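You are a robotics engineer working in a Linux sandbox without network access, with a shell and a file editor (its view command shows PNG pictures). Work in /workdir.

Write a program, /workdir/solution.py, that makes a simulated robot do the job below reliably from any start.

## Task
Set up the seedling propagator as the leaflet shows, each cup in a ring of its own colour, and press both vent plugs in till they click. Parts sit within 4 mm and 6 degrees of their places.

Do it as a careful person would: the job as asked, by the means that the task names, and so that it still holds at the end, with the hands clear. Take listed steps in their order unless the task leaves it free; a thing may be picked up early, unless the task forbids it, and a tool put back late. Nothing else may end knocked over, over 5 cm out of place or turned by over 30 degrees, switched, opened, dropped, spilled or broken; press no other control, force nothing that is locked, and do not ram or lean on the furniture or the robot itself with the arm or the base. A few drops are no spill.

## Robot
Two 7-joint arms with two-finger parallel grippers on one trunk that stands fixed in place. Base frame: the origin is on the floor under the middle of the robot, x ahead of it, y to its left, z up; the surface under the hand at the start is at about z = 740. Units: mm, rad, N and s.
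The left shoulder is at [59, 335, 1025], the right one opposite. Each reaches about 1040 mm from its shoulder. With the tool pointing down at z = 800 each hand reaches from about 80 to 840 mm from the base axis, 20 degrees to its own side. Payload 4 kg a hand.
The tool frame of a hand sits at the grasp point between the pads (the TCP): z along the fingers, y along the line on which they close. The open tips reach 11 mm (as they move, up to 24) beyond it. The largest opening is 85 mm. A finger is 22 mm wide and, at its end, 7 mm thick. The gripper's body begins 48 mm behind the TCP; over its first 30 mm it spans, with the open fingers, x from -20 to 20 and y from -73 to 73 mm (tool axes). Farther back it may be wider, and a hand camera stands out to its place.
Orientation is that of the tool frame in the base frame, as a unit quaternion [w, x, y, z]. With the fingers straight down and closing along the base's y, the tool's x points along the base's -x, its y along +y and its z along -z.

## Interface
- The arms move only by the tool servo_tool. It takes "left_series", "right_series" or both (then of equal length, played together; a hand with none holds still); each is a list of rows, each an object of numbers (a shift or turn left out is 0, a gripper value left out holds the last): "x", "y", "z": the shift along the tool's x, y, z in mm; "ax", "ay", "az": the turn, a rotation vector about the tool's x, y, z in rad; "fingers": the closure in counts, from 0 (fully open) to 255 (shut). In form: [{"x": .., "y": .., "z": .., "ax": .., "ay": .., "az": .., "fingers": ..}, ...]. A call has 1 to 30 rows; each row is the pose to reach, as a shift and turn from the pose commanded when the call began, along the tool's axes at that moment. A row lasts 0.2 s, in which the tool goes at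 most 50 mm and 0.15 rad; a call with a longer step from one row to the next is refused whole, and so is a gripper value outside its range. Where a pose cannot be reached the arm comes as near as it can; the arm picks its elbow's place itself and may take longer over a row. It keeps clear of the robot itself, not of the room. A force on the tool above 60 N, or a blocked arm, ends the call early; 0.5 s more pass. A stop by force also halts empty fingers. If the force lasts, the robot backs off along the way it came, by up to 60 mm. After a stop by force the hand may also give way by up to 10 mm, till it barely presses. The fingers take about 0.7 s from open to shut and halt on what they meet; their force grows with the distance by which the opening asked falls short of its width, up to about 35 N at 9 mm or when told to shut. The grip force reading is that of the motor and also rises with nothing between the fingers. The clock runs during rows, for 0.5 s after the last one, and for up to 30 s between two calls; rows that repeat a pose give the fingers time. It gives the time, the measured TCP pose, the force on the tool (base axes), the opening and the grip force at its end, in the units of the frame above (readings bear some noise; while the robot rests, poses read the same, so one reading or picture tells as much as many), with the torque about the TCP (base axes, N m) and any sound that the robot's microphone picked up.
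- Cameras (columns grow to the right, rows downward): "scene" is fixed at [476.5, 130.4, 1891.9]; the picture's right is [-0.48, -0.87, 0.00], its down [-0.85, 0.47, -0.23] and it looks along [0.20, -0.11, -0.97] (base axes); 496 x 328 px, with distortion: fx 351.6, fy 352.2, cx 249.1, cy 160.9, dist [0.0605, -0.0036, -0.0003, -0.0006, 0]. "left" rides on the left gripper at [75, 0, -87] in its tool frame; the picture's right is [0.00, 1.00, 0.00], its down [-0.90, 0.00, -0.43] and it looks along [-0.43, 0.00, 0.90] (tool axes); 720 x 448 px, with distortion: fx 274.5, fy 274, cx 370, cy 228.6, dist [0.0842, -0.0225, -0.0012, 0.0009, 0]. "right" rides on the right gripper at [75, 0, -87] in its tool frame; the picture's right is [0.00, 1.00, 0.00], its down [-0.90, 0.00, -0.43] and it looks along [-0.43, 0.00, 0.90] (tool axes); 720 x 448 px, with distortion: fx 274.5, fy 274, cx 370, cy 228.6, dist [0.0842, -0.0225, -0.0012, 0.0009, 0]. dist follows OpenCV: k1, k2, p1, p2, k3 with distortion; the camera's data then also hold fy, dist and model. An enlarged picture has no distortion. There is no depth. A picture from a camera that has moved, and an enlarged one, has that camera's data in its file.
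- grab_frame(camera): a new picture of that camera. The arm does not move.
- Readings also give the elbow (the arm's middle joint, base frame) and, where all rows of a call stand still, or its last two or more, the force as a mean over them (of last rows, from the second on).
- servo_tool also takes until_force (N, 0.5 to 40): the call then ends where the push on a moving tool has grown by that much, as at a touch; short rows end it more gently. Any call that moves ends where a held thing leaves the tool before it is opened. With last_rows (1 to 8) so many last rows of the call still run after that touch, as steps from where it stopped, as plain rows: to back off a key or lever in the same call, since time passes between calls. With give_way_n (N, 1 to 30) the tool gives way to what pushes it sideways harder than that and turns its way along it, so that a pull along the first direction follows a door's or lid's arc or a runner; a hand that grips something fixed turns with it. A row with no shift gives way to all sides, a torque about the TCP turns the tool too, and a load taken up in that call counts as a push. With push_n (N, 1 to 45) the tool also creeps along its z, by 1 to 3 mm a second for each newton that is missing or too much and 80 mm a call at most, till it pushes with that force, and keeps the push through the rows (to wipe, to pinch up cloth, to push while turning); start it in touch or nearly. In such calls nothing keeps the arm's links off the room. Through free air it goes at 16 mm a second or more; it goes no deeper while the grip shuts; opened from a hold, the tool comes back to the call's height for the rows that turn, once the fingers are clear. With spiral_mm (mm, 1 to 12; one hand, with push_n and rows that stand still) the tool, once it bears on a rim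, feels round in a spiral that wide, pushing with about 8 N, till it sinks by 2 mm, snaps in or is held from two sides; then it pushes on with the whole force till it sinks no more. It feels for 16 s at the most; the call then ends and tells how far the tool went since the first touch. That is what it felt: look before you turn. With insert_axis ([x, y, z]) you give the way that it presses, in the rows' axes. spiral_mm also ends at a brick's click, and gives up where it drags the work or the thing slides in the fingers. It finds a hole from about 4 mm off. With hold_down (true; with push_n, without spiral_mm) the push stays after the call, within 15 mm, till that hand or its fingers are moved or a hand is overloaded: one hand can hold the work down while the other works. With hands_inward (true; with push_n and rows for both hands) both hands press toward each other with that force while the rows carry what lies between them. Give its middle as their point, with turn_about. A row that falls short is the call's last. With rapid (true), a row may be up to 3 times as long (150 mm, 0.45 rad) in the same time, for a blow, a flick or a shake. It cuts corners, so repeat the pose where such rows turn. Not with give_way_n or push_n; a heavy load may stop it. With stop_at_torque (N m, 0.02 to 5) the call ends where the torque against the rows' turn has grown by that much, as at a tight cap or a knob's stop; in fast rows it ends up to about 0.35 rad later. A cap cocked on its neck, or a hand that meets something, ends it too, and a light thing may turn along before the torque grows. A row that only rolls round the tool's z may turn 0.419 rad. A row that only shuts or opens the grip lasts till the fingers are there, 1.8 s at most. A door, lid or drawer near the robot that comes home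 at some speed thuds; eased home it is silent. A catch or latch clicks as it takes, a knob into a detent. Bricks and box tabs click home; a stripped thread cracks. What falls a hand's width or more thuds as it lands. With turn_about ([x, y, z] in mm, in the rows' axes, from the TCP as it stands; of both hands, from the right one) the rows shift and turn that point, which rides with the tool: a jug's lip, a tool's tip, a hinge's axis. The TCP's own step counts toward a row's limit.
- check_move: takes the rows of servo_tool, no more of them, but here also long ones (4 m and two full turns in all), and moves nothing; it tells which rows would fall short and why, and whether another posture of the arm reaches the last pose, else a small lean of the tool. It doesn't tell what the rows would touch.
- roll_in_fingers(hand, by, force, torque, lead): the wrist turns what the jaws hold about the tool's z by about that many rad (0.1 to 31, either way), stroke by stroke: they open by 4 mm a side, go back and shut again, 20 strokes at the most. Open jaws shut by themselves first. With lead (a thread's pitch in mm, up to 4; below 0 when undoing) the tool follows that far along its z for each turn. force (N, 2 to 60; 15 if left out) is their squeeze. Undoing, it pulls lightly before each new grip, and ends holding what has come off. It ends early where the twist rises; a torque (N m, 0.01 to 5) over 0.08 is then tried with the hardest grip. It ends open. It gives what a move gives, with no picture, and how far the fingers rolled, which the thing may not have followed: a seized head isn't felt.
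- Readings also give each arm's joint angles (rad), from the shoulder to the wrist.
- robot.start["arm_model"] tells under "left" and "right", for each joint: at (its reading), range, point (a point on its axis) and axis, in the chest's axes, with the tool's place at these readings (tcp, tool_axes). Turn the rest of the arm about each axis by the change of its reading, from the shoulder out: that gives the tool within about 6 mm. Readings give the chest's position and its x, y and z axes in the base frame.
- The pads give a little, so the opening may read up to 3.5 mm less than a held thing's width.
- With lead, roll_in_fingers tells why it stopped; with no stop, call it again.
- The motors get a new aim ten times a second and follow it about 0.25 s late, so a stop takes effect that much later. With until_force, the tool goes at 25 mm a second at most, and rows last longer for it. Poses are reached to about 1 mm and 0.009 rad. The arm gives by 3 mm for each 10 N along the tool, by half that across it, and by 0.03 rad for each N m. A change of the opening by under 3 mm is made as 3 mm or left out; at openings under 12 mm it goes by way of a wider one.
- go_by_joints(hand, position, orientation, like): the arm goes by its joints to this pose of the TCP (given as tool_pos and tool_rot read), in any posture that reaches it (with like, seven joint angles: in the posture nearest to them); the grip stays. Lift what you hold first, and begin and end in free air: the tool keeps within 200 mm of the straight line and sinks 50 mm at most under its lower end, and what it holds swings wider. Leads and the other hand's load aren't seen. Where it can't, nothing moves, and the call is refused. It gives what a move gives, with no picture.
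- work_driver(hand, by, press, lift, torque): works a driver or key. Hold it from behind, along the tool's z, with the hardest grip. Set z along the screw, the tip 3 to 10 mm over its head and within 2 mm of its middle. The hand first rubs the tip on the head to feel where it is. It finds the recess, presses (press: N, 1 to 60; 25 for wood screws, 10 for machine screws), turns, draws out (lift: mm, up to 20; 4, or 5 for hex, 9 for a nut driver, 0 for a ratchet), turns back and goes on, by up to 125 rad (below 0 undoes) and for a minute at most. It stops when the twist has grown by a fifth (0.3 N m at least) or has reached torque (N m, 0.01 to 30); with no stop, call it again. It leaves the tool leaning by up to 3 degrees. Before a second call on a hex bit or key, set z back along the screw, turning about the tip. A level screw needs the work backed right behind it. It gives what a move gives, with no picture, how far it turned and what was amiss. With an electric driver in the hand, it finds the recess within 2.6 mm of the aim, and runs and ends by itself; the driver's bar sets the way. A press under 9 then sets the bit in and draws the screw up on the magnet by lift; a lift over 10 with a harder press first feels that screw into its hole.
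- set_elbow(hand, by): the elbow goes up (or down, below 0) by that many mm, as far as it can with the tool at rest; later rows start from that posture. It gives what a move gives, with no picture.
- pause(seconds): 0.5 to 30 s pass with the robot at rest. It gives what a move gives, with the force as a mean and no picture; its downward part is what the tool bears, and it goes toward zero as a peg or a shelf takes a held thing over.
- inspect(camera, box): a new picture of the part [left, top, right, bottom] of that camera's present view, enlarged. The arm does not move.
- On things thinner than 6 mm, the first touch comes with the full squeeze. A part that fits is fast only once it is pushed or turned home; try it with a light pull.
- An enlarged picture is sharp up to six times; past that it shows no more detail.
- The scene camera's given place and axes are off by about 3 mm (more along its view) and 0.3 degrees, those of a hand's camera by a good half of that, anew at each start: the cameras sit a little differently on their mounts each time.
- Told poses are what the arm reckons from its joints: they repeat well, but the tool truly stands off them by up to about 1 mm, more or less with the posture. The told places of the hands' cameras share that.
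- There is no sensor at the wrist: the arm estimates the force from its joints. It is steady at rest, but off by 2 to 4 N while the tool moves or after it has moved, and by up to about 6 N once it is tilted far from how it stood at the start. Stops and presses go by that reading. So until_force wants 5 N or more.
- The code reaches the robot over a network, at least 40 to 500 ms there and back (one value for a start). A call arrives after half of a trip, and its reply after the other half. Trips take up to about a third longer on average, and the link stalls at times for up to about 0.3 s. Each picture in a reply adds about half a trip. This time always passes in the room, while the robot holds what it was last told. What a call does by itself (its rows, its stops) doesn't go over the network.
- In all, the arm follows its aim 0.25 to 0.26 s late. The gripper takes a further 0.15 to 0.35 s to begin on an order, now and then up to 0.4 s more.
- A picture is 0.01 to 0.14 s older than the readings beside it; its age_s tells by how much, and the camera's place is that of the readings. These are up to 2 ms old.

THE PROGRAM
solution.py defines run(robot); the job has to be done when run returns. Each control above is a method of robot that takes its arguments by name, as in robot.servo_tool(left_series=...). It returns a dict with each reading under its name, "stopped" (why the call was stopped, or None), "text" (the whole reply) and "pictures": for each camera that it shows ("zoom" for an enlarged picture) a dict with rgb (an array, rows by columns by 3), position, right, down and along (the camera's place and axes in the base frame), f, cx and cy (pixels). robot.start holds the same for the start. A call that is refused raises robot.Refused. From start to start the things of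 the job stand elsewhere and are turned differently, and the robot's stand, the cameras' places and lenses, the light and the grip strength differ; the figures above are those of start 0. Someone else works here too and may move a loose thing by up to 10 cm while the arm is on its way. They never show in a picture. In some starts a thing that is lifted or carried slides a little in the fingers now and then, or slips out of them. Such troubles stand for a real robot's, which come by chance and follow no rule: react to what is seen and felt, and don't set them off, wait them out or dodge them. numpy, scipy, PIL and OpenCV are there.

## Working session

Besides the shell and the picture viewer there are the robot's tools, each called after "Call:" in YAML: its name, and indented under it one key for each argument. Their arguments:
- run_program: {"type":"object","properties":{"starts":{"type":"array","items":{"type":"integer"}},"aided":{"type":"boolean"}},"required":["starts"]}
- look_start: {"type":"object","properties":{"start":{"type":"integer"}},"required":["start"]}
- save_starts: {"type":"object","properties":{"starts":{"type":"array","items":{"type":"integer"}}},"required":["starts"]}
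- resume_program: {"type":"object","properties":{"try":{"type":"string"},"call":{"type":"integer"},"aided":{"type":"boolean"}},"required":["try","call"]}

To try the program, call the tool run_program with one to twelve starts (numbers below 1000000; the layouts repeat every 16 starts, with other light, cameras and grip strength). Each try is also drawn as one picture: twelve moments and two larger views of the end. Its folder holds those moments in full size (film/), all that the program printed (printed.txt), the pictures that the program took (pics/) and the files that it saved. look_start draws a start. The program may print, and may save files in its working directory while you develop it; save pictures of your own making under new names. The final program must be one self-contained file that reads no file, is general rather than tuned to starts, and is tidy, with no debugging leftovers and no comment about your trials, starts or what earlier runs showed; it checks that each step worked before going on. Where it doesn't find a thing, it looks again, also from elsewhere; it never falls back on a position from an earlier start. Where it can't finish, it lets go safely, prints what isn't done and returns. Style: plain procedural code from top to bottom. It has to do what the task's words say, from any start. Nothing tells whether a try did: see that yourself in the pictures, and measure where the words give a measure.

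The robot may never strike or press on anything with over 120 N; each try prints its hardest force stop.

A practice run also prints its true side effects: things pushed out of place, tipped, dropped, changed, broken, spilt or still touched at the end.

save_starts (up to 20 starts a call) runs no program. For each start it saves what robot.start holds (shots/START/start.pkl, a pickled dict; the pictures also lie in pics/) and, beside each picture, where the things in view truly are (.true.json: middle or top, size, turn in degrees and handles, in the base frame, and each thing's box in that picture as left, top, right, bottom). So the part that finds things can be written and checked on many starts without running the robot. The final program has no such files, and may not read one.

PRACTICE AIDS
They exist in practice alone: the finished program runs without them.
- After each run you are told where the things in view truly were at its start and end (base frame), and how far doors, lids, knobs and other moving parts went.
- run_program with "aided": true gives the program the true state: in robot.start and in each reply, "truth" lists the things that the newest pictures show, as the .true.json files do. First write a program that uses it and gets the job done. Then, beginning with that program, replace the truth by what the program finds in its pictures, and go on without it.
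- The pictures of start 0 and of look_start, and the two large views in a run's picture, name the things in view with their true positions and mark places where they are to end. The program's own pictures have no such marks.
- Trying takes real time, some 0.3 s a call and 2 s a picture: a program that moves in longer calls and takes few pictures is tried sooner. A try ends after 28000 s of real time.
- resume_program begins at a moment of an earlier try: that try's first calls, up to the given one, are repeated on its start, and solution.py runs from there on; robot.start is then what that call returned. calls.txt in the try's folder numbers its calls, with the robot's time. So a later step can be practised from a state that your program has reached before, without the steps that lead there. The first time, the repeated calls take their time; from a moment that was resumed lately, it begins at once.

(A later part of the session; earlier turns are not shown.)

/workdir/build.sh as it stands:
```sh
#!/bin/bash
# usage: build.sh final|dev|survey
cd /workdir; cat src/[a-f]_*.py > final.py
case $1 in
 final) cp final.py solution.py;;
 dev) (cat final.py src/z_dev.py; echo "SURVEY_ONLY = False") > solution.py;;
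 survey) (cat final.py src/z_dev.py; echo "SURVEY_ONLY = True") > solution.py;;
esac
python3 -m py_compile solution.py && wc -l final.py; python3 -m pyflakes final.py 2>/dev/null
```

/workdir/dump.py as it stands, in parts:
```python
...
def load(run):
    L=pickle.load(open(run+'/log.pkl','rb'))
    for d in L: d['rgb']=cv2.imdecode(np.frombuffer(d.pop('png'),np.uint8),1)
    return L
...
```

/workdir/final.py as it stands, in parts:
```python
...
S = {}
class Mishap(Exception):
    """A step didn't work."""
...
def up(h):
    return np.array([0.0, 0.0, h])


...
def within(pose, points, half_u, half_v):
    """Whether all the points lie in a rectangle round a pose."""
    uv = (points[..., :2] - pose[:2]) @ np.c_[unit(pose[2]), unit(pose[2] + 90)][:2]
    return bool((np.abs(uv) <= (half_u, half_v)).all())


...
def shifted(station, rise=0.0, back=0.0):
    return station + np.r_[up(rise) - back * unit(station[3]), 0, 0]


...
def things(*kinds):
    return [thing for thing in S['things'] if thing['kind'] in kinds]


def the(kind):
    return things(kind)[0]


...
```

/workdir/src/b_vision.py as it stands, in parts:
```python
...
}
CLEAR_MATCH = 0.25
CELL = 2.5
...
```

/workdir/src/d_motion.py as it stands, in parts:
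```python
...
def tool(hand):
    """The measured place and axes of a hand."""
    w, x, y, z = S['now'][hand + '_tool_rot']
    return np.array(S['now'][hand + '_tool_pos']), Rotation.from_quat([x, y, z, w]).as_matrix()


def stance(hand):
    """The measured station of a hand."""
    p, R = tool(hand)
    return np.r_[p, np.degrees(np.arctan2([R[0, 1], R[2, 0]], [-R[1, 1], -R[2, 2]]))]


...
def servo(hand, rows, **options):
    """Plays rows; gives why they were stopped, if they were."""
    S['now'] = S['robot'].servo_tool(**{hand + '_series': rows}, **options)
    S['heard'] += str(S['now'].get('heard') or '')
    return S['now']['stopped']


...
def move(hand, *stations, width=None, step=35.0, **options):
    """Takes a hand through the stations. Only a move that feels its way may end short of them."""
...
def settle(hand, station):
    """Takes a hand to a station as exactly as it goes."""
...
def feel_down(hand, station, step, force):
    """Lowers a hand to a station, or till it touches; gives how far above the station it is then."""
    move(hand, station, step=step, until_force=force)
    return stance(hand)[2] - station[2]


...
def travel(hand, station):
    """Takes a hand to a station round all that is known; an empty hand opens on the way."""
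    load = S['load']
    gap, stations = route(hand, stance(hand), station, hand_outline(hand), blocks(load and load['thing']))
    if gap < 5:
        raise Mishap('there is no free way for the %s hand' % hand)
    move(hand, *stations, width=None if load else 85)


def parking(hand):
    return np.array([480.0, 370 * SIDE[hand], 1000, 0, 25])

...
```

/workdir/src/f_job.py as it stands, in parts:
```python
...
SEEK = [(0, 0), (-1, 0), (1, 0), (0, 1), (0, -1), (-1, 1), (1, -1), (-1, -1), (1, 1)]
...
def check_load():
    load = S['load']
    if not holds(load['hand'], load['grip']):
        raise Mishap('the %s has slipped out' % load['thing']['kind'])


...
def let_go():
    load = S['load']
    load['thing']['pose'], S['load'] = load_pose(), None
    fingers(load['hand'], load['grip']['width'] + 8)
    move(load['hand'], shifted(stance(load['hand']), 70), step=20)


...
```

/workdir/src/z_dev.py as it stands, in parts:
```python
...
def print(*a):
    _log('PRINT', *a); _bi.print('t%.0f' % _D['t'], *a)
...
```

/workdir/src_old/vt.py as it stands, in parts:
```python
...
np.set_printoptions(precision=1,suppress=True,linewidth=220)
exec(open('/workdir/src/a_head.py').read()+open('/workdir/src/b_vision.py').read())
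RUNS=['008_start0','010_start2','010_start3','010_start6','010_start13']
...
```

```bash
cd /workdir; cat src/e_plan.py src/f_job.py; cat src/z_dev.py
```

```text
# ---------------------------------------------------------------- planning

# How parts are held: their width there, how high and how far behind their middle the fingertips' lower edge is,
# the openings before and in the grip, and for handles the hand's heading from the part's yaw.
GRIPS = {
    'leg': [dict(width=15, low=17, behind=4, wide=38, shut=0)],
    'cup': [dict(width=45, low=35.5, behind=3, wide=63, shut=41)],
    'plug': [dict(width=26, low=6.5, behind=3, wide=46, shut=0)],
    'deck': [dict(width=50, low=7.5, behind=2, wide=70, shut=0, turn=90), dict(width=6, low=7.5, behind=6, wide=26, shut=0, turn=0)],
    'dome': [dict(width=60, low=108.5, behind=2, wide=80, shut=0, turn=90), dict(width=12, low=108.5, behind=6, wide=32, shut=0, turn=0)],
}


def grip_station(pose, az, tilt, grip):
    station = np.array([0.0, 0.0, 0.0, az, tilt])
    station[:3] = place(pose, h=grip['low']) - grip['behind'] * unit(az) - axes(station) @ (-11, 0, tip(grip['width']))
    return station


def effort(hand, station, width, solid):
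    """How awkward a station is: turned far, near the end of the arm's reach, or close to things."""
    line = arm(hand, station)
    far = np.linalg.norm(line + up(110))
    turn = abs(wrap(station[3] - np.degrees(np.arctan2(line[1], line[0]))))
    if far > REACH or np.linalg.norm(line) < 300 or turn > 125 or station[1] * SIDE[hand] < -290:
        return np.inf
    gap = gaps(station[:3] + tool_points(width) @ axes(station).T, solid)
    return turn / 30 + max(far - 680, 0) / 15 + (0.5 * np.maximum(12 - gap, 0) + 20 * np.maximum(2 - gap, 0)).sum()


def easiest(hand, pose, tilt, grip, width, solid):
    """The least effort with which a hand holds a part at a pose, and the station for it."""
    if 'turn' in grip:
        headings = wrap(pose[2] + grip['turn'] + np.array([0, 180]))
    else:
        headings = np.degrees(np.arctan2(pose[1] - 335 * SIDE[hand], pose[0])) + np.arange(-90, 91, 10)
    stations = [grip_station(pose, az, tilt, grip) for az in headings]
    return min(((effort(hand, station, width, solid), station) for station in stations), key=lambda pair: pair[0])


def plans(kind, pose, goal, grips, solid):
    """The ways in which one hand takes a part from a pose to a goal."""
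    found = []
    for hand, tilt, grip in product(SIDE, range(25, 66, 5), grips):
        first, take = easiest(hand, pose, tilt, grip, grip['wide'], solid)
        if np.isfinite(first):
            second, put = easiest(hand, goal, tilt, grip, grip['width'] + 8, solid)
            found.append(dict(effort=first + second + abs(tilt - 37) / 6, hand=hand, grip=grip, take=take, put=put, goal=goal,
                              outline=(place(pose, underside(kind)) - take[:3]) @ axes(take)))
    return sorted((plan for plan in found if np.isfinite(plan['effort'])), key=lambda plan: plan['effort'])


def passable(plan, solid):
    points = np.vstack([tool_points(plan['grip']['width'])[::3], plan['outline']])
    return route(plan['hand'], plan['take'], plan['put'], points, solid)[0] > 18


def detour(kind, pose, goal, solid):
    """A plan to put a part down on a free spot of the table from which a hand takes it to its goal with ease."""
    spots = [np.r_[place(the('table')['pose'], uv)[:2], goal[2] + turn, 0]
             for uv in patch(range(-480, 481, 30), range(-240, 91, 30)) for turn in range(-60, 61, 15)]
    spots.sort(key=lambda spot: apart(spot, pose) / 100 + abs(spot[2] - goal[2]) / 30)
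    free = (spot for spot in spots if on_table(place(spot, underside(kind))) and gaps(place(spot, underside(kind)), solid).min() > 25)
    pairs = ((first, second) for spot in free
             for second in plans(kind, spot, goal, GRIPS[kind][:1], solid)[:1] if second['effort'] < 7
             for first in plans(kind, pose, spot, GRIPS[kind], solid)[:1])
    pairs = sorted(islice(pairs, 100), key=lambda pair: pair[0]['effort'] + pair[1]['effort'])
    return next((first for first, second in pairs[:30] if passable(first, solid) and passable(second, solid)), None)


def plan_for(thing, goal):
    """How to move a part next: to its goal, or, if its handle lies badly, to a better spot first."""
    kind, pose, solid = thing['kind'], thing['pose'], blocks(thing)
    plan = next((plan for plan in plans(kind, pose, goal, GRIPS[kind][:1], solid) if passable(plan, solid)), None)
    if kind not in ROUND and (plan is None or plan['effort'] > 8):
        plan = detour(kind, pose, goal, solid) or plan
    if plan is None:
        raise Mishap('no way was found to move the ' + kind)
    return plan


def part_for(kind, slot):
    """The loose part for a slot; parts and slots are paired from right to left."""
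    colour = slot_colour(kind, slot)
    parts = sorted(loose(kind, colour), key=lambda thing: thing['pose'][1])
    rivals = sorted((other for other in open_slots(kind) if slot_colour(kind, other) == colour),
                    key=lambda other: slot_pose(kind, other)[1])
    if not parts:
        raise Mishap('no %s was found' % name(kind, colour))
    return parts[min(rivals.index(slot), len(parts) - 1)]


def name(kind, colour):
    return colour + ' ' + kind if colour else kind


# ---------------------------------------------------------------- the job

# Bringing a part in: how far above and short of its place it is looked at, from how high the hand feels its way down,
# how far over its seat it is let go, and how far aside the seat is sought if the part lands on a rim.
LANDINGS = {
    'leg': dict(rise=50, back=40, feel=12, end=-1, seek=2.2),
    'deck': dict(rise=30, back=60, feel=18, end=-1, seek=2.5),
    'cup': dict(rise=95, back=55, feel=40, end=-0.5, seek=4.0),
    'dome': dict(rise=90, back=0, feel=18, end=-1, seek=2.2),
    'plug': dict(rise=30, back=40, feel=12, end=3, seek=2.0),
}
SEEK = [(0, 0), (-1, 0), (1, 0), (0, 1), (0, -1), (-1, 1), (1, -1), (-1, -1), (1, 1)]


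def viewpoint(hand, station, kind):
    """From where a hand sees what it grips at a station."""
    view = shifted(station, 110, 30) if kind in ROUND else shifted(station, 125, 70)
    return shifted(view, back=max(np.linalg.norm(arm(hand, view)) - REACH, 0))


def holds(hand, grip):
    return max(grip['width'] - 3.6, grip['shut'] + 1.3) < opening(hand) < grip['width'] + 4


def pick(thing, plan):
    """Finds a part where it was seen, and grips it."""
    hand, grip, kind = plan['hand'], plan['grip'], thing['kind']
    travel(hand, viewpoint(hand, plan['take'], kind))
    pic = look(hand)
    pose = locate(pic, kind, thing['pose'], 15)
    if pose is None or not shows([pic], kind, pose):
        raise Mishap('the %s is not where it was' % kind)
    stray = not S['wary'] and stray_in(pic, pose)
    if stray:
        S['wary'] = True
        raise Mishap('a %s has been moved' % stray)
    turn = 0 if kind in ROUND else pose[2] - thing['pose'][2]
    take = grip_station(pose, plan['take'][3] + turn, plan['take'][4], grip)
    thing['pose'] = pose
    move(hand, shifted(take, 100), shifted(take, SHAPES[kind][-1][5] - grip['low'] + 8), width=grip['wide'])
    if feel_down(hand, take, 10, 8) > 3:
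        raise Mishap('something is in the way at the ' + kind)
    pic = look(hand)
    match, seen = fit(pic, kind, pose)
    if match < CLEAR_MATCH or apart(seen, pose) > 4:
        raise Mishap('the %s is not between the fingers' % kind)
    fingers(hand, grip['shut'])
    if not holds(hand, grip):
        raise Mishap('the %s was not gripped' % kind)
    p, R = tool(hand)
    S['load'] = dict(thing=thing, hand=hand, grip=grip, origin=stance(hand), middle=R.T @ (place(pose) - p),
                     yaw=pose[2] - stance(hand)[3], outline=(place(pose, underside(kind)) - p) @ R)
    move(hand, shifted(stance(hand), 25), step=13)


def load_pose():
    load = S['load']
    p, R = tool(load['hand'])
    x, y, z = p + R @ load['middle']
    return np.array([x, y, stance(load['hand'])[3] + load['yaw'], z - TABLE])


def check_load():
    load = S['load']
    if not holds(load['hand'], load['grip']):
        raise Mishap('the %s has slipped out' % load['thing']['kind'])


def measure_load(pic):
    """Measures how the part really sits in the fingers."""
    load = S['load']
    match, pose = fit(pic, load['thing']['kind'], load_pose(), 7.0)
    if match < CLEAR_MATCH:
        raise Mishap('the %s sits badly in the fingers' % load['thing']['kind'])
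    p, R = tool(load['hand'])
    load.update(middle=R.T @ (place(pose) - p), yaw=pose[2] - stance(load['hand'])[3])


def load_station(goal, like):
    """The station, turned much like another, at which the part in the hand has a given pose."""
    load = S['load']
    station = like.copy()
    if load['thing']['kind'] not in ROUND:
        station[3] += wrap(goal[2] - load['yaw'] - like[3], 180)
    station[:3] = place(goal) - axes(station) @ load['middle']
    return station


def hover(hand, station, kind):
    """Carries the part to near a station, where the camera sees both it and its place."""
    landing, points, solid = LANDINGS[kind], hand_outline(hand), blocks(S['load']['thing'])
    for rise in range(landing['rise'], 130, 8):
        near = shifted(station, rise, landing['back'])
        if clearance(sweep(near, shifted(station, rise), 20) + [near], points, solid) > 9:
            break
    travel(hand, near)
    check_load()


def find_carrier(pic, kind):
    """The exact pose of what a kind of part is set on."""
    carrier = the(STEPS[kind][0])
    pose = locate(pic, carrier['kind'], carrier['pose'], 110)
    if pose is None:
        raise Mishap('the %s is not where it was' % carrier['kind'])
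    pose[2] = carrier['pose'][2] + wrap(pose[2] - carrier['pose'][2], 180)
    set_base(pose)
    return pose


def sight_base(plan, kind):
    """Measures the base and checks what is in it while the hand is still empty: a big part will hide it."""
    hand = plan['hand']
    travel(hand, shifted(plan['put'], TABLE + 145 - plan['put'][2], 2 * plan['put'][4] - 15))
    pic = look(hand)
    pose = find_carrier(pic, kind)
    if missing([pic]):
        raise Mishap('a fitted part is gone')
    return pose


def aim(hand, kind, slot, like, sighted):
    """Brings the part in the hand near its slot and measures both; gives the station that seats it."""
    for _ in range(3):
        expected = slot_pose(kind, slot)
        hover(hand, load_station(expected, like), kind)
        pic = look(hand)
        measure_load(pic)
        goal = slot_pose(kind, slot, find_carrier(pic, kind))
        if apart(goal, expected) < 8:
            if sighted is not None and apart(sighted, goal) < 8:
                goal = slot_pose(kind, slot, sighted)
            if kind == 'plug':
                goal[:2] = fit(pic, 'vent', np.r_[goal[:3], STEPS['dome'][2]], 1.5)[1][:2]
            return load_station(goal, like)
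    raise Mishap('the place for the %s does not keep still' % kind)


def lower(hand, station, kind):
    """Lowers the part onto its seat; where it lands too high, tries all round."""
    landing = LANDINGS[kind]
    move(hand, shifted(station, stance(hand)[2] - station[2]))
    if feel_down(hand, shifted(station, landing['feel']), 10, 8) > 8:
        raise Mishap('something is in the way of the ' + kind)
    tried = []
    for i in range(len(SEEK) + 1):
        at = station + np.r_[SEEK[i], 0, 0, 0] * landing['seek'] if i < len(SEEK) else min(tried, key=lambda pair: pair[0])[1]
        if i:
            move(hand, shifted(stance(hand), station[2] + landing['feel'] - stance(hand)[2]), step=10)
        settle(hand, shifted(at, landing['feel']))
        check_load()
        tried.append((feel_down(hand, shifted(at, landing['end']), 4, 5), at))
        if tried[-1][0] < 4.5:
            break


def let_go():
    load = S['load']
    load['thing']['pose'], S['load'] = load_pose(), None
    fingers(load['hand'], load['grip']['width'] + 8)
    move(load['hand'], shifted(stance(load['hand']), 70), step=20)


def seated(hand, station, kind, slot):
    """Looks at a part that has been let go; gives the picture and the part's pose."""
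    travel(hand, viewpoint(hand, station, kind))
    pic = look(hand)
    goal = slot_pose(kind, slot, find_carrier(pic, kind))
    pose = locate(pic, kind, goal, 12)
    if pose is None or not shows([pic], kind, pose) or apart(pose, goal) > 3.5:
        raise Mishap('the %s does not sit in its place' % kind)
    return pic, pose


def press(hand, like, pose):
    """Presses a plug with the shut fingertips, harder and harder till it clicks."""
    top = grip_station(pose, *like[3:], dict(width=0, low=19, behind=0))
    move(hand, shifted(top, 70), shifted(top, 30), width=0)
    move(hand, shifted(top, 6))
    feel_down(hand, shifted(top, -8), 3, 5)
    # A push straight down would shove the base away from the shoulder, as the arm gives.
    line = arm(hand, top) * (1, 1, 0)
    way = up(-1) - 0.33 * line / np.linalg.norm(line)
    way = tool(hand)[1].T @ way / np.linalg.norm(way)
    for force in (20, 27, 33, 39, 45):
        if 'snap' not in S['heard']:
            servo(hand, [dict(z=0.0)] * 10, push_n=force, insert_axis=way.tolist())
    servo(hand, [dict(zip('xyz', (tool(hand)[1].T @ up(h)).tolist())) for h in (8, 16, 28, 40, 40)])


def install(kind, slot):
    """Moves a part to its slot, or to a spot on its way there, and checks it."""
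    thing = part_for(kind, slot)
    goal = slot_pose(kind, slot)
    plan = plan_for(thing, goal)
    hand = plan['hand']
    make_room(hand)
    if plan['goal'] is not goal:
        pick(thing, plan)
        station = load_station(plan['goal'], plan['put'])
        travel(hand, shifted(station, 25))
        check_load()
        feel_down(hand, shifted(station, -1), 5, 5)
        let_go()
        return
    sighted = None if kind in ROUND else sight_base(plan, kind)
    pick(thing, plan)
    station = aim(hand, kind, slot, plan['put'], sighted)
    S['heard'] = ''
    lower(hand, station, kind)
    let_go()
    pic, pose = seated(hand, station, kind, slot)
    if kind == 'deck':
        S['rings'] = [colour_at([pic], place(slot_pose(kind, slot), circle(25.3, 24, uv), 6)) for uv in RINGS]
    if kind == 'plug':
        for _ in range(3):
            if 'snap' not in S['heard']:
                press(hand, station, pose)
                pic, pose = seated(hand, station, kind, slot)
        thing['loose'] = 'snap' not in S['heard']
    thing.update(slot=slot, pose=slot_pose(kind, slot))
    S['wary'] = False


def withdraw():
    """After a mishap: puts back what is held, lets go and lifts the hands clear."""
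    load = S['load']
    if load and holds(load['hand'], load['grip']):
        try:
            travel(load['hand'], shifted(load['origin'], 40))
        except (Mishap, S['robot'].Refused) as why:
            print('Setting the part down where it is:', why)
        feel_down(load['hand'], shifted(stance(load['hand']), load['origin'][2] - stance(load['hand'])[2]), 10, 5)
        let_go()
    S['load'] = None
    for hand in SIDE:
        if stance(hand)[2] < TABLE + 240:
            fingers(hand, min(opening(hand) + 8, 85))
            move(hand, shifted(stance(hand), min(TABLE + 240 - stance(hand)[2], 110)), step=20)


def run(robot):
    S.update(robot=robot, now=robot.start, things=[], tint={}, load=None, heard='', wary=False)
    surveys, failures, known = 0, 0, False
    for hand in SIDE:
        unfold(hand)
    for _ in range(50):
        try:
            if not known:
                surveys += 1
                withdraw()
                survey(surveys - 1)
                known = True
            kind = next((kind for kind in STEPS if open_slots(kind)), None)
            if kind is None or failures > 5:
                break
            install(kind, open_slots(kind)[0])
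            failures = 0
        except (Mishap, robot.Refused) as why:
            print('Looking again, as', why)
            failures, known = failures + 1, False
            if failures > 7:
                break
    try:
        withdraw()
        for hand in SIDE:
            park(hand)
    except (Mishap, robot.Refused) as why:
        print('The hands were not parked, as', why)
    undone = ['%d %s(s) not fitted' % (len(places) - sum(thing['slot'] is not None for thing in things(kind)), kind)
              for kind, (_, places, _) in STEPS.items() if sum(thing['slot'] is not None for thing in things(kind)) < len(places)]
    undone += ['a plug did not click' for thing in things('plug') if thing.get('loose')]
    print('Not done: ' + ', '.join(undone) if undone else 'The propagator is set up.')


# ======== development wrapper (not part of the final program)
import pickle as _pickle, builtins as _bi, time as _time, traceback as _tb
_OUT = open('log.txt', 'w'); _LOG = []; _D = dict(calls=0, truth=[], known={}, t=0, elbow=1e9, rel=None)
np.set_printoptions(precision=1, suppress=True, linewidth=220)
def _log(*a): _bi.print(*a, file=_OUT, flush=True)
def print(*a):
    _log('PRINT', *a); _bi.print('t%.0f' % _D['t'], *a)
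class _Stop(BaseException): pass
def _tp(t): return np.array([t['centre'][0], t['centre'][1], t['yaw'], t['foot_top_z'][0] - TABLE])
def _true(kind, pose):
    c = [t for t in _D['truth'] if t['name'].endswith('dome' if kind == 'vent' else 'leg' if kind == 'flange' else kind)]
    if not c: return None
    ps = [(_tp(t), t['tilt']) for t in c]
    if kind == 'vent': ps = [(np.r_[place(p, uv)[:2], p[2:]], tl) for p, tl in ps for uv in VENTS]
    return min(ps, key=lambda p: apart(p[0], pose))
def _err(kind, pose):
    t = _true(kind, pose)
    if t is None: return ''
    e = pose - t[0]; e[2] = 0 if kind in ROUND + ('vent', 'flange') else wrap(e[2], 180)
    return 'err %s tilt %s' % (e, t[1])
def _watch(r):
    if 'truth' not in r: return
    _D['truth'] = r['truth']; load = S.get('load')
    if load and 'left_tool_pos' in r:
        w, x, y, z = r[load['hand'] + '_tool_rot']; R = Rotation.from_quat([x, y, z, w]).as_matrix(); p = np.array(r[load['hand'] + '_tool_pos'])
        c = [t for t in r['truth'] if t['name'].endswith(load['thing']['kind'])]
        if c:
            t = min(c, key=lambda t: np.linalg.norm(t['centre'] - p)); rel = R.T @ (t['centre'] - p)
            if _D['rel'] is not None and (np.linalg.norm(rel - _D['rel'][0]) > 2.5 or abs(t['tilt'] - _D['rel'][1]) > 2):
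                _log('SLID', t['name'], r['t'], 'tool frame', rel - _D['rel'][0], 'world', R @ (rel - _D['rel'][0]), 'tilt', t['tilt'], 'at', t['centre'])
            _D['rel'] = (rel, t['tilt'])
    elif not load: _D['rel'] = None
class _Proxy:
    def __init__(s, r): s._r = r; s.start = r.start; s.Refused = r.Refused
    def __getattr__(s, k):
        def call(**kw):
            _D['calls'] += 1
            if _D['calls'] > 1000: raise _Stop('call cap')
            st = [f.name for f in _tb.extract_stack()[:-1] if not f.name.startswith(('_', '<')) and f.name not in ('servo', 'shoot', 'run')]
            st = '/'.join(st[st.index('install') + 1:] if 'install' in st else st[-4:])
            try: r = getattr(s._r, k)(**kw)
            except s.Refused as e:
                _log('REFUSED', st, e); raise
            _watch(r)
            if k == 'grab_frame':
                h = kw['camera']; pic = r['pictures'][h]; d = {a: b for a, b in pic.items() if a != 'rgb'}; p, R = tool(h); sn = stance(h)
                d.update(png=cv2.imencode('.png', pic['rgb'])[1].tobytes(), truth=r.get('truth'), tag=st + ' ' + _D.get('kind', ''), hand=h, p=p, R=R, width=opening(h), az=sn[3], tilt=sn[4], tint=S['tint'].get(h))
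                _LOG.append(d); _log('  #%d pic %d %s' % (_D['calls'], len(_LOG) - 1, st))
            elif 't' in r:
                _D['t'] = r['t']; h = kw.get('hand') or ('left' if 'left_series' in kw else 'right')
                extra = [(a, r[a]) for a in r if a not in ('stopped', 'text', 't', 'chest position', 'chest axes', 'truth', 'pictures') and not a.startswith(('left_', 'right_', 'stopped')) and 'allow' not in a]
                _log('  #%d %.0f %s %s %s F%s w%.1f el%s q%s' % (_D['calls'], r['t'], st, h[0], r[h + '_tool_pos'], r[h + '_ft_force'], r[h + '_gripper_width'], [int(v) for v in r[h + '_elbow']], r[h + '_joint angles'][4:]), (r['stopped'] or '')[:110], str(extra)[:220] if extra else '')
                if things('table'): _D['elbow'] = min(_D['elbow'], r['right_elbow'][1] - the('table')['pose'][1] + 612)
            return r
        return call
_fit = fit
def fit(pic, kind, pose, *a):
    m, q = _fit(pic, kind, pose, *a); _log('    fit %s %.2f %s %s' % (kind, m, q, _err(kind, q))); return m, q
_take_stock = take_stock
def take_stock(pics):
    _take_stock(pics)
    _log('STOCK', '; '.join('%s %s %s' % (name(t['kind'], t['colour']), t['pose'], t['slot']) for t in S['things']))
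    if SURVEY_ONLY: raise _Stop('survey only')
_plan_for = plan_for
def plan_for(thing, goal):
    t0 = _time.process_time(); _D['kind'] = thing['kind']; p = _plan_for(thing, goal)
    _log('PLAN', name(thing['kind'], thing['colour']), thing['pose'], '->', p['goal'], 'effort %.1f' % p['effort'], p['hand'], p['take'][3:], p['put'][3:], p['grip']['width'], '%.1fs' % (_time.process_time() - t0)); return p
_feel_down = feel_down
def feel_down(hand, station, step, force):
    v = _feel_down(hand, station, step, force); load = S['load']; txt = ''
    if load and _D['truth']:
        k = load['thing']['kind']; t = _true(k, load_pose()); c = _true(STEPS[k][0], load_pose())
        if t and c:
            g = min((np.r_[place(c[0], uv)[:2], c[0][2]] for uv in STEPS[k][1]), key=lambda g: apart(g, t[0]))
            txt = '%s true off %s yaw %.0f z %.0f tilt %s' % (k, t[0][:2] - g[:2], 0 if k in ROUND else wrap(t[0][2] - g[2], 180), t[0][3], t[1])
    _log('    FELT%d short %.1f miss %s %s' % (step, v, (stance(hand) - station)[:2], txt)); return v
_run = run
def run(robot):
    try: _run(_Proxy(robot))
    except _Stop as e: print('STOP', e)
    finally:
        _pickle.dump(_LOG, open('log.pkl', 'wb')); print('calls', _D['calls'], 'elbow-wall', round(_D['elbow']), 'cpu', round(_time.process_time()))
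```

```bash
cd /workdir; ls runs | tail -8; ls runs/014_start29 | head; grep -n "press" runs/014_start29/log.txt | cut -c1-260 | head -40; cat src/st.py; ls start0/pics; ls pics | head -30
```

```text
013_start25
013_start26
013_start27
013_start28
013_start30
013_start31
014_start22
014_start29
calls.txt
film
film.png
log.pkl
log.txt
pics
printed.txt
solution.py
500:  #293 600 press/move l [819.6, 131.5, 940.6] F[0.9, -0.3, 2.8] w0.0 el[352, 201, 1299] q[-0.489, 0.632, 0.297]  
501:  #294 601 press/move l [819.7, 131.7, 916.0] F[1.2, -1.5, 2.0] w0.0 el[358, 199, 1290] q[-0.496, 0.593, 0.298]  
502:  #295 603 press/feel_down/feel_down/move l [820.3, 131.1, 910.6] F[0.7, -2.0, 3.8] w0.0 el[359, 196, 1288] q[-0.492, 0.574, 0.298] stopped in row 5 (left hand): the force on the tool changed by as much as was asked; the commanded pose now li 
504:  #296 605 press l [819.2, 131.4, 910.0] F[2.7, -2.8, 19.6] w0.0 el[356, 199, 1293] q[-0.501, 0.508, 0.321]  
505:  #297 608 press l [818.5, 131.9, 909.3] F[3.0, -3.0, 27.0] w0.0 el[356, 202, 1295] q[-0.506, 0.476, 0.333]  
506:  #298 611 press l [818.8, 131.7, 909.1] F[0.4, -1.5, 5.6] w0.0 el[354, 204, 1297] q[-0.504, 0.447, 0.337] stopped in row 10 (left hand): the arm was blocked; the commanded pose is now the measured one [('heard', 'snap'), ('stops so far', 1)]
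507:  #299 613 press l [818.7, 132.1, 948.0] F[1.1, -2.3, 2.6] w0.0 el[343, 204, 1310] q[-0.476, 0.538, 0.3]  [('stops so far', 1)]
546:  #319 646 press/move r [821.1, -23.6, 939.7] F[1.9, -0.8, -2.1] w0.0 el[342, -146, 1276] q[-0.677, 0.585, 0.4]  [('stops so far', 1)]
547:  #320 647 press/move r [822.5, -24.8, 914.9] F[1.2, -0.1, -2.6] w0.0 el[347, -141, 1267] q[-0.719, 0.538, 0.431]  [('stops so far', 1)]
548:  #321 649 press/feel_down/feel_down/move r [821.8, -23.3, 908.4] F[0.1, -0.3, 0.5] w0.0 el[348, -140, 1264] q[-0.721, 0.522, 0.435] stopped in row 5 (right hand): the force on the tool changed by as much as was asked; the commanded pose now l [('stops so 
550:  #322 652 press r [820.4, -24.1, 907.7] F[4.1, 2.6, 18.4] w0.0 el[347, -147, 1272] q[-0.744, 0.424, 0.49]  [('stops so far', 1)]
551:  #323 655 press r [820.3, -24.4, 906.8] F[-0.7, -0.1, 0.5] w0.0 el[346, -150, 1275] q[-0.745, 0.384, 0.511] stopped in row 10 (right hand): the arm was blocked; the commanded pose is now the measured one [('heard', 'snap'), ('stops so far', 2)]
552:  #324 657 press r [819.9, -24.2, 946.2] F[1.4, -2.2, -3.9] w0.0 el[334, -150, 1288] q[-0.705, 0.473, 0.449]  [('stops so far', 2)]
import re,sys,glob,collections,numpy as np
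np.set_printoptions(precision=1,suppress=True,linewidth=200)
D=collections.defaultdict(list); diff=collections.defaultdict(list)
for f in sorted(g for a in sys.argv[1:] for g in glob.glob('/workdir/runs/%s*/log.txt'%a)):
    pics=[]; cur=None
    for l in open(f):
        m=re.match(r'  #\d+ pic (\d+) (\S+)',l)
        if m: cur=dict(tag=m[2].split('/')[0],fits={},i=m[1]); 
        if m and pics and cur['tag']=='pick' and pics[-1]['tag']=='pick' and int(pics[-1]['i'])==int(m[1])-1: cur['tag']='at'
        if m: pics.append(cur)
        m=re.match(r'    fit (\w+) ([\d.]+) \[(.*?)\] ?(?:err \[(.*?)\])?',l)
        if m and (m[1] not in cur['fits'] or float(m[2])>cur['fits'][m[1]][0]): cur['fits'][m[1]]=(float(m[2]),np.array(m[4].split(),float) if m[4] else None)
    sight=None
    for p in pics:
        ks=list(p['fits'])
        for k in ks: D[p['tag'],'+'.join(ks),k].append((p['fits'][k][0],f.split('/')[-2][4:].replace('start','')+'#'+p['i']))
        e={k:v[1] for k,v in p['fits'].items() if v[1] is not None}
        if p['tag']=='sight_base': sight=e.get('base')
        if p['tag']=='aim' and len(e)>1:
            for k in ks[1:]: 
                if k in e and ks[0] in e: diff[ks[0],k].append((e[ks[0]]-e[k])[:3])
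            if ks[0] in('deck','dome') and sight is not None: diff[ks[0],'sighted'].append((e[ks[0]]-sight)[:3])
for k in sorted(D):
    v=sorted(D[k]); print(k,len(v),'min %.2f (%s) 2nd %.2f med %.2f'%(*v[0],v[min(1,len(v)-1)][0],v[len(v)//2][0]))
for k,v in diff.items():
    v=np.array(v); print(k,len(v),'mean',v.mean(0),'sd',v.std(0),'max',np.abs(v).max(0))
000_left.json
000_left.png
000_right.json
000_right.png
000_scene.json
000_scene.png
m0.png
m1.png
```

View /workdir/start0/pics/000_scene.png

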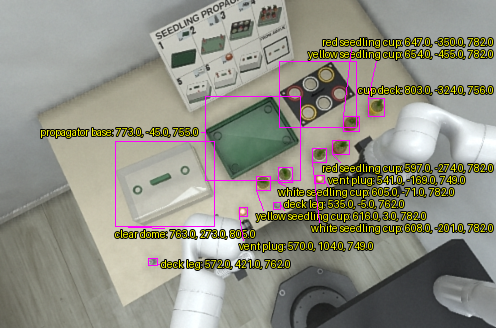

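```bash
cd /workdir; for f in runs/01[2-4]*/printed.txt; do echo -n "$f: "; grep -h "elbow-wall" $f | head -1; done; for f in runs/01[2-4]*/log.txt; do grep -h -m1 STOCK $f | cut -c1-60; done; grep -h " r \[" runs/014_start29/log.txt | sed -E 's/^ +#([0-9]+) [0-9]+ ([^ ]+) r (\[[^]]*\]).* el(\[[^]]*\]).*/\1 \2 \3 \4/' | awk -F'[][,]' '{ if ($7 < -410) print }' | head -40
```

```text
runs/012_start3/printed.txt: runs/013_start17/printed.txt: t37 calls 19 elbow-wall 1000000000 cpu 18
runs/013_start20/printed.txt: t45 calls 19 elbow-wall 1000000000 cpu 18
runs/013_start21/printed.txt: t38 calls 19 elbow-wall 1000000000 cpu 18
runs/013_start23/printed.txt: t38 calls 19 elbow-wall 1000000000 cpu 18
runs/013_start24/printed.txt: t36 calls 19 elbow-wall 1000000000 cpu 18
runs/013_start25/printed.txt: t40 calls 19 elbow-wall 1000000000 cpu 18
runs/013_start26/printed.txt: t37 calls 19 elbow-wall 1000000000 cpu 18
runs/013_start27/printed.txt: t35 calls 19 elbow-wall 1000000000 cpu 18
runs/013_start28/printed.txt: t43 calls 19 elbow-wall 1000000000 cpu 18
runs/013_start30/printed.txt: t38 calls 19 elbow-wall 1000000000 cpu 18
runs/013_start31/printed.txt: t35 calls 19 elbow-wall 1000000000 cpu 18
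runs/014_start22/printed.txt: t518 calls 300 elbow-wall 230 cpu 56
runs/014_start29/printed.txt: t664 calls 327 elbow-wall 94 cpu 74
STOCK table [842.5 -40.  -90.    0. ] None; leaflet [940.   
STOCK table [890. -85. -90.   0.] None; leaflet [1005.  -132
STOCK table [840.  -37.5 -90.    0. ] None; leaflet [910.  -
STOCK table [892.5 -87.5 -90.    0. ] None; leaflet [972.5 -
STOCK table [840.  -82.5 -90.    0. ] None; leaflet [ 942.5 
STOCK table [902.5  17.5 -90.    0. ] None; leaflet [995.   
STOCK table [842.5  62.5 -90.    0. ] None; leaflet [937.5  
STOCK table [842.5 -85.  -90.    0. ] None; leaflet [ 927.5 
STOCK table [ 840. -145.  -90.    0.] None; leaflet [ 922.5 
STOCK table [842.5 -95.  -90.    0. ] None; leaflet [962.5 -
STOCK table [840. -40. -90.   0.] None; leaflet [962.5  32.5
STOCK table [ 840.  -142.5  -90.     0. ] None; leaflet [ 95
STOCK table [897.5  57.5 -90.    0. ] None; leaflet [995. -4
171 pick/feel_down/feel_down/move [715.6, -438.5, 799.4] [354, -453, 1300]
173 pick/fingers [715.5, -438.4, 799.6] [354, -453, 1300]
174 pick/move [715.7, -438.5, 825.2] [341, -434, 1320]
188 pick/feel_down/feel_down/move [595.5, -300.4, 799.8] [341, -426, 1323]
190 pick/fingers [595.3, -300.4, 799.6] [341, -426, 1323]
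191 pick/move [595.8, -300.7, 824.9] [317, -416, 1347]
222 pick/feel_down/feel_down/move [712.9, -306.0, 799.5] [369, -432, 1290]
224 pick/fingers [713.0, -306.0, 799.5] [369, -432, 1290]
225 pick/move [712.8, -305.6, 824.6] [354, -411, 1314]
```

```bash
cd /workdir; python3 - <<'E'
import pickle
s=pickle.load(open('shots/0/start.pkl','rb'))
for k,v in s['arm_model']['right'].items(): print(k,v)
E
grep -h FELT4 runs/014*/log.txt | cut -c1-150
```

```text
at [-0.36774, 0.59935, -1.01508, 1.55177, 0.5236, 1.28386, 2.4213]
range [[-3.05433, 3.05433], [-2.19911, 2.19911], [-3.05433, 3.05433], [0.03491, 2.53073], [-3.05433, 3.05433], [-2.04204, 2.04204], [-3.05433, 3.05433]]
point [[60.0, -330.0, -128.4], [58.1, -335.0, 0.0], [166.5, -383.6, 173.7], [274.3, -421.5, 350.5], [421.7, -285.0, 294.8], [498.1, -217.9, 265.0], [498.2, -217.7, 97.5]]
axis [[0.0, 0.0, 1.0], [0.3594, 0.9332, 0.0], [-0.5264, 0.2027, -0.8257], [-0.465, 0.7444, 0.4792], [-0.7217, -0.6323, 0.2818], [-0.6591, 0.752, -0.0007], [-0.0014, -0.0004, 1.0]]
slides [False, False, False, False, False, False, False]
tcp [498.4, -217.6, -44.5]
tool_axes [[-1.0, 0.0007, -0.0014], [0.0007, 1.0, 0.0004], [0.0014, 0.0004, -1.0]]
    FELT4 short 5.2 miss [0.5 0.2] leg true off [0.5 0. ] yaw 0 z 8 tilt 0
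    FELT4 short 1.1 miss [0.3 0.2] leg true off [-0.5  0. ] yaw 0 z 4 tilt 0
    FELT4 short 0.6 miss [ 0.1 -0.7] leg true off [0.5 0. ] yaw 0 z 4 tilt 0
    FELT4 short 6.8 miss [ 0.6 -0.5] leg true off [1.5 0. ] yaw 0 z 10 tilt 1
    FELT4 short 0.9 miss [-0.  -0.2] leg true off [-0.5  0. ] yaw 0 z 4 tilt 0
    FELT4 short 1.0 miss [-0.  -0.2] leg true off [ 0.5 -1. ] yaw 0 z 4 tilt 0
    FELT4 short 0.8 miss [0.3 0.6] deck true off [0. 1.] yaw 0 z 38 tilt 0
    FELT4 short 0.4 miss [ 0.2 -0. ] cup true off [0. 2.] yaw 0 z 9 tilt 0
    FELT4 short 0.3 miss [-0.2  0.4] cup true off [0. 1.] yaw 0 z 9 tilt 1
    FELT4 short 0.9 miss [0.2 0.6] cup true off [1. 1.] yaw 0 z 9 tilt 0
    FELT4 short 0.6 miss [0.4 0.1] cup true off [1. 0.] yaw 0 z 9 tilt 0
    FELT4 short 0.3 miss [0.1 0.2] cup true off [0. 0.] yaw 0 z 9 tilt 1
    FELT4 short 0.5 miss [ 0.6 -0.1] cup true off [1. 0.] yaw 0 z 9 tilt 0
    FELT4 short 1.1 miss [ 0.7 -0.1] dome true off [1. 0.] yaw 0 z 18 tilt 0
    FELT4 short -0.3 miss [0.5 0.7] plug true off [1. 0.] yaw 0 z 128 tilt 0
    FELT4 short -0.0 miss [-0.7  0.3] plug true off [0. 1.] yaw 0 z 128 tilt 0
    FELT4 short 1.0 miss [-0.4 -0. ] leg true off [-0.5 -1. ] yaw 0 z 4 tilt 0
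    FELT4 short 1.0 miss [0.  0.2] leg true off [0.5 0. ] yaw 0 z 4 tilt 0
    FELT4 short 1.0 miss [ 0.4 -0.1] leg true off [0.5 0. ] yaw 0 z 4 tilt 0
    FELT4 short 0.7 miss [-0.9 -0.5] leg true off [-0.5 -1. ] yaw 0 z 4 tilt 0
    FELT4 short 4.2 miss [0.4 0.6] deck true off [ 0. -1.] yaw 0 z 38 tilt 0
    FELT4 short 0.8 miss [ 0.  -0.6] cup true off [1. 0.] yaw 0 z 9 tilt 0
    FELT4 short 0.8 miss [0.2 0.2] cup true off [1. 1.] yaw 0 z 9 tilt 0
    FELT4 short 0.1 miss [ 0.3 -0.8] cup true off [1. 0.] yaw 0 z 9 tilt 0
    FELT4 short 0.4 miss [-0.7  0.8] cup true off [0. 1.] yaw 0 z 9 tilt 1
    FELT4 short 0.6 miss [-0.1  0.1] cup true off [1. 0.] yaw 0 z 9 tilt 1
    FELT4 short 4.7 miss [ 0.  -0.1] cup true off [ 0. -1.] yaw 0 z 9 tilt 0
    FELT4 short 4.5 miss [0.6 0.1] cup true off [-2.  0.] yaw 0 z 9 tilt 0
    FELT4 short 4.7 miss [ 0.2 -0.2] cup true off [0.8 0.7] yaw 0 z 9 tilt 0
    FELT4 short 4.4 miss [ 0.1 -1.2] cup true off [0. 2.] yaw 0 z 9 tilt 0
    FELT4 short 0.4 miss [0.9 0.4] dome true off [1. 1.] yaw 0 z 18 tilt 0
    FELT4 short -0.9 miss [ 0.  -0.5] plug true off [0. 0.] yaw 0 z 127 tilt 0
    FELT4 short 0.6 miss [0.1 0.3] plug true off [0. 0.] yaw 0 z 129 tilt 0
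```

```bash
cd /workdir; cp -r src src_bak_014; python3 - <<'E'
import re
def sub(path, old, new):
    s=open(path).read(); assert s.count(old)==1, (path, old, s.count(old)); open(path,'w').write(s.replace(old,new))
sub('src/b_vision.py','CLEAR_MATCH = 0.25','CLEAR_MATCH = 0.2')
f='src/f_job.py'
sub(f,'''# how far over its seat it is let go, and how far aside the seat is sought if the part lands on a rim.
LANDINGS = {
    'leg': dict(rise=50, back=40, feel=12, end=-1, seek=2.2),
    'deck': dict(rise=30, back=60, feel=18, end=-1, seek=2.5),
    'cup': dict(rise=95, back=55, feel=40, end=-0.5, seek=4.0),
    'dome': dict(rise=90, back=0, feel=18, end=-1, seek=2.2),
    'plug': dict(rise=30, back=40, feel=12, end=3, seek=2.0),
}''','''# how far over its seat it is let go, how much too high it is on a rim, and how far aside its seat is sought then.
LANDINGS = {
    'leg': dict(rise=50, back=40, feel=12, end=-1, rim=3.2, seek=1.8),
    'deck': dict(rise=30, back=60, feel=18, end=-1, rim=6.5, seek=2.5),
    'cup': dict(rise=95, back=55, feel=40, end=-0.5, rim=9.0, seek=4.0),
    'dome': dict(rise=90, back=0, feel=18, end=-1, rim=7.0, seek=2.2),
    'plug': dict(rise=30, back=40, feel=12, end=3, rim=6.0, seek=2.0),
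}''')
s=open(f).read()
a=s.index('def lower('); b=s.index('def let_go(')
s=s[:a]+'''def touch_down(hand, station, landing):
    """Sets the part down at a station from a little above; gives how much too high it stays."""
    lift = station[2] + landing['feel'] - stance(hand)[2]
    if lift > 3:
        move(hand, shifted(stance(hand), lift), step=10)
    settle(hand, shifted(station, landing['feel']))
    check_load()
    return feel_down(hand, shifted(station, landing['end']), 4, 5)


def lower(hand, station, kind):
    """Lowers the part onto its seat; where it lands too high, tries all round for the deepest spot."""
    landing = LANDINGS[kind]
    move(hand, shifted(station, stance(hand)[2] - station[2]))
    if feel_down(hand, shifted(station, landing['feel']), 10, 8) > 8:
        raise Mishap('something is in the way of the ' + kind)
    spots, heights = [station + np.r_[aside, 0, 0, 0] * landing['seek'] for aside in SEEK], []
    for spot in spots:
        heights.append(touch_down(hand, spot, landing))
        if heights[-1] < landing['rim'] or np.ptp(heights) > 4:
            break
    if heights[-1] > min(heights) + 1:
        touch_down(hand, spots[np.argmin(heights)], landing)


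'''+s[b:]
open(f,'w').write(s)
sub(f,'''    servo(hand, [dict(zip('xyz', (tool(hand)[1].T @ up(h)).tolist())) for h in (8, 16, 28, 40, 40)])''',
 '''    servo(hand, [dict(zip('xyz', (-back * way).tolist())) for back in (10, 20, 32, 45, 55, 55)])''')
sub('src/d_motion.py','''    move(hand, *stations, width=None if load else 85)

''','''    move(hand, *stations, width=None if load else 85)
    if things('table') and not within(the('table')['pose'], np.array(S['now'][hand + '_elbow']), 440, 2000):
        S['now'] = S['robot'].set_elbow(hand=hand, by=40)

''')
sub('src/d_motion.py','''round all that is known; an empty hand opens on the way."""''','''round all that is known. An empty hand opens; an elbow near a wall is drawn up."""''')
E
./build.sh dev
```

```text
1010 final.py
```

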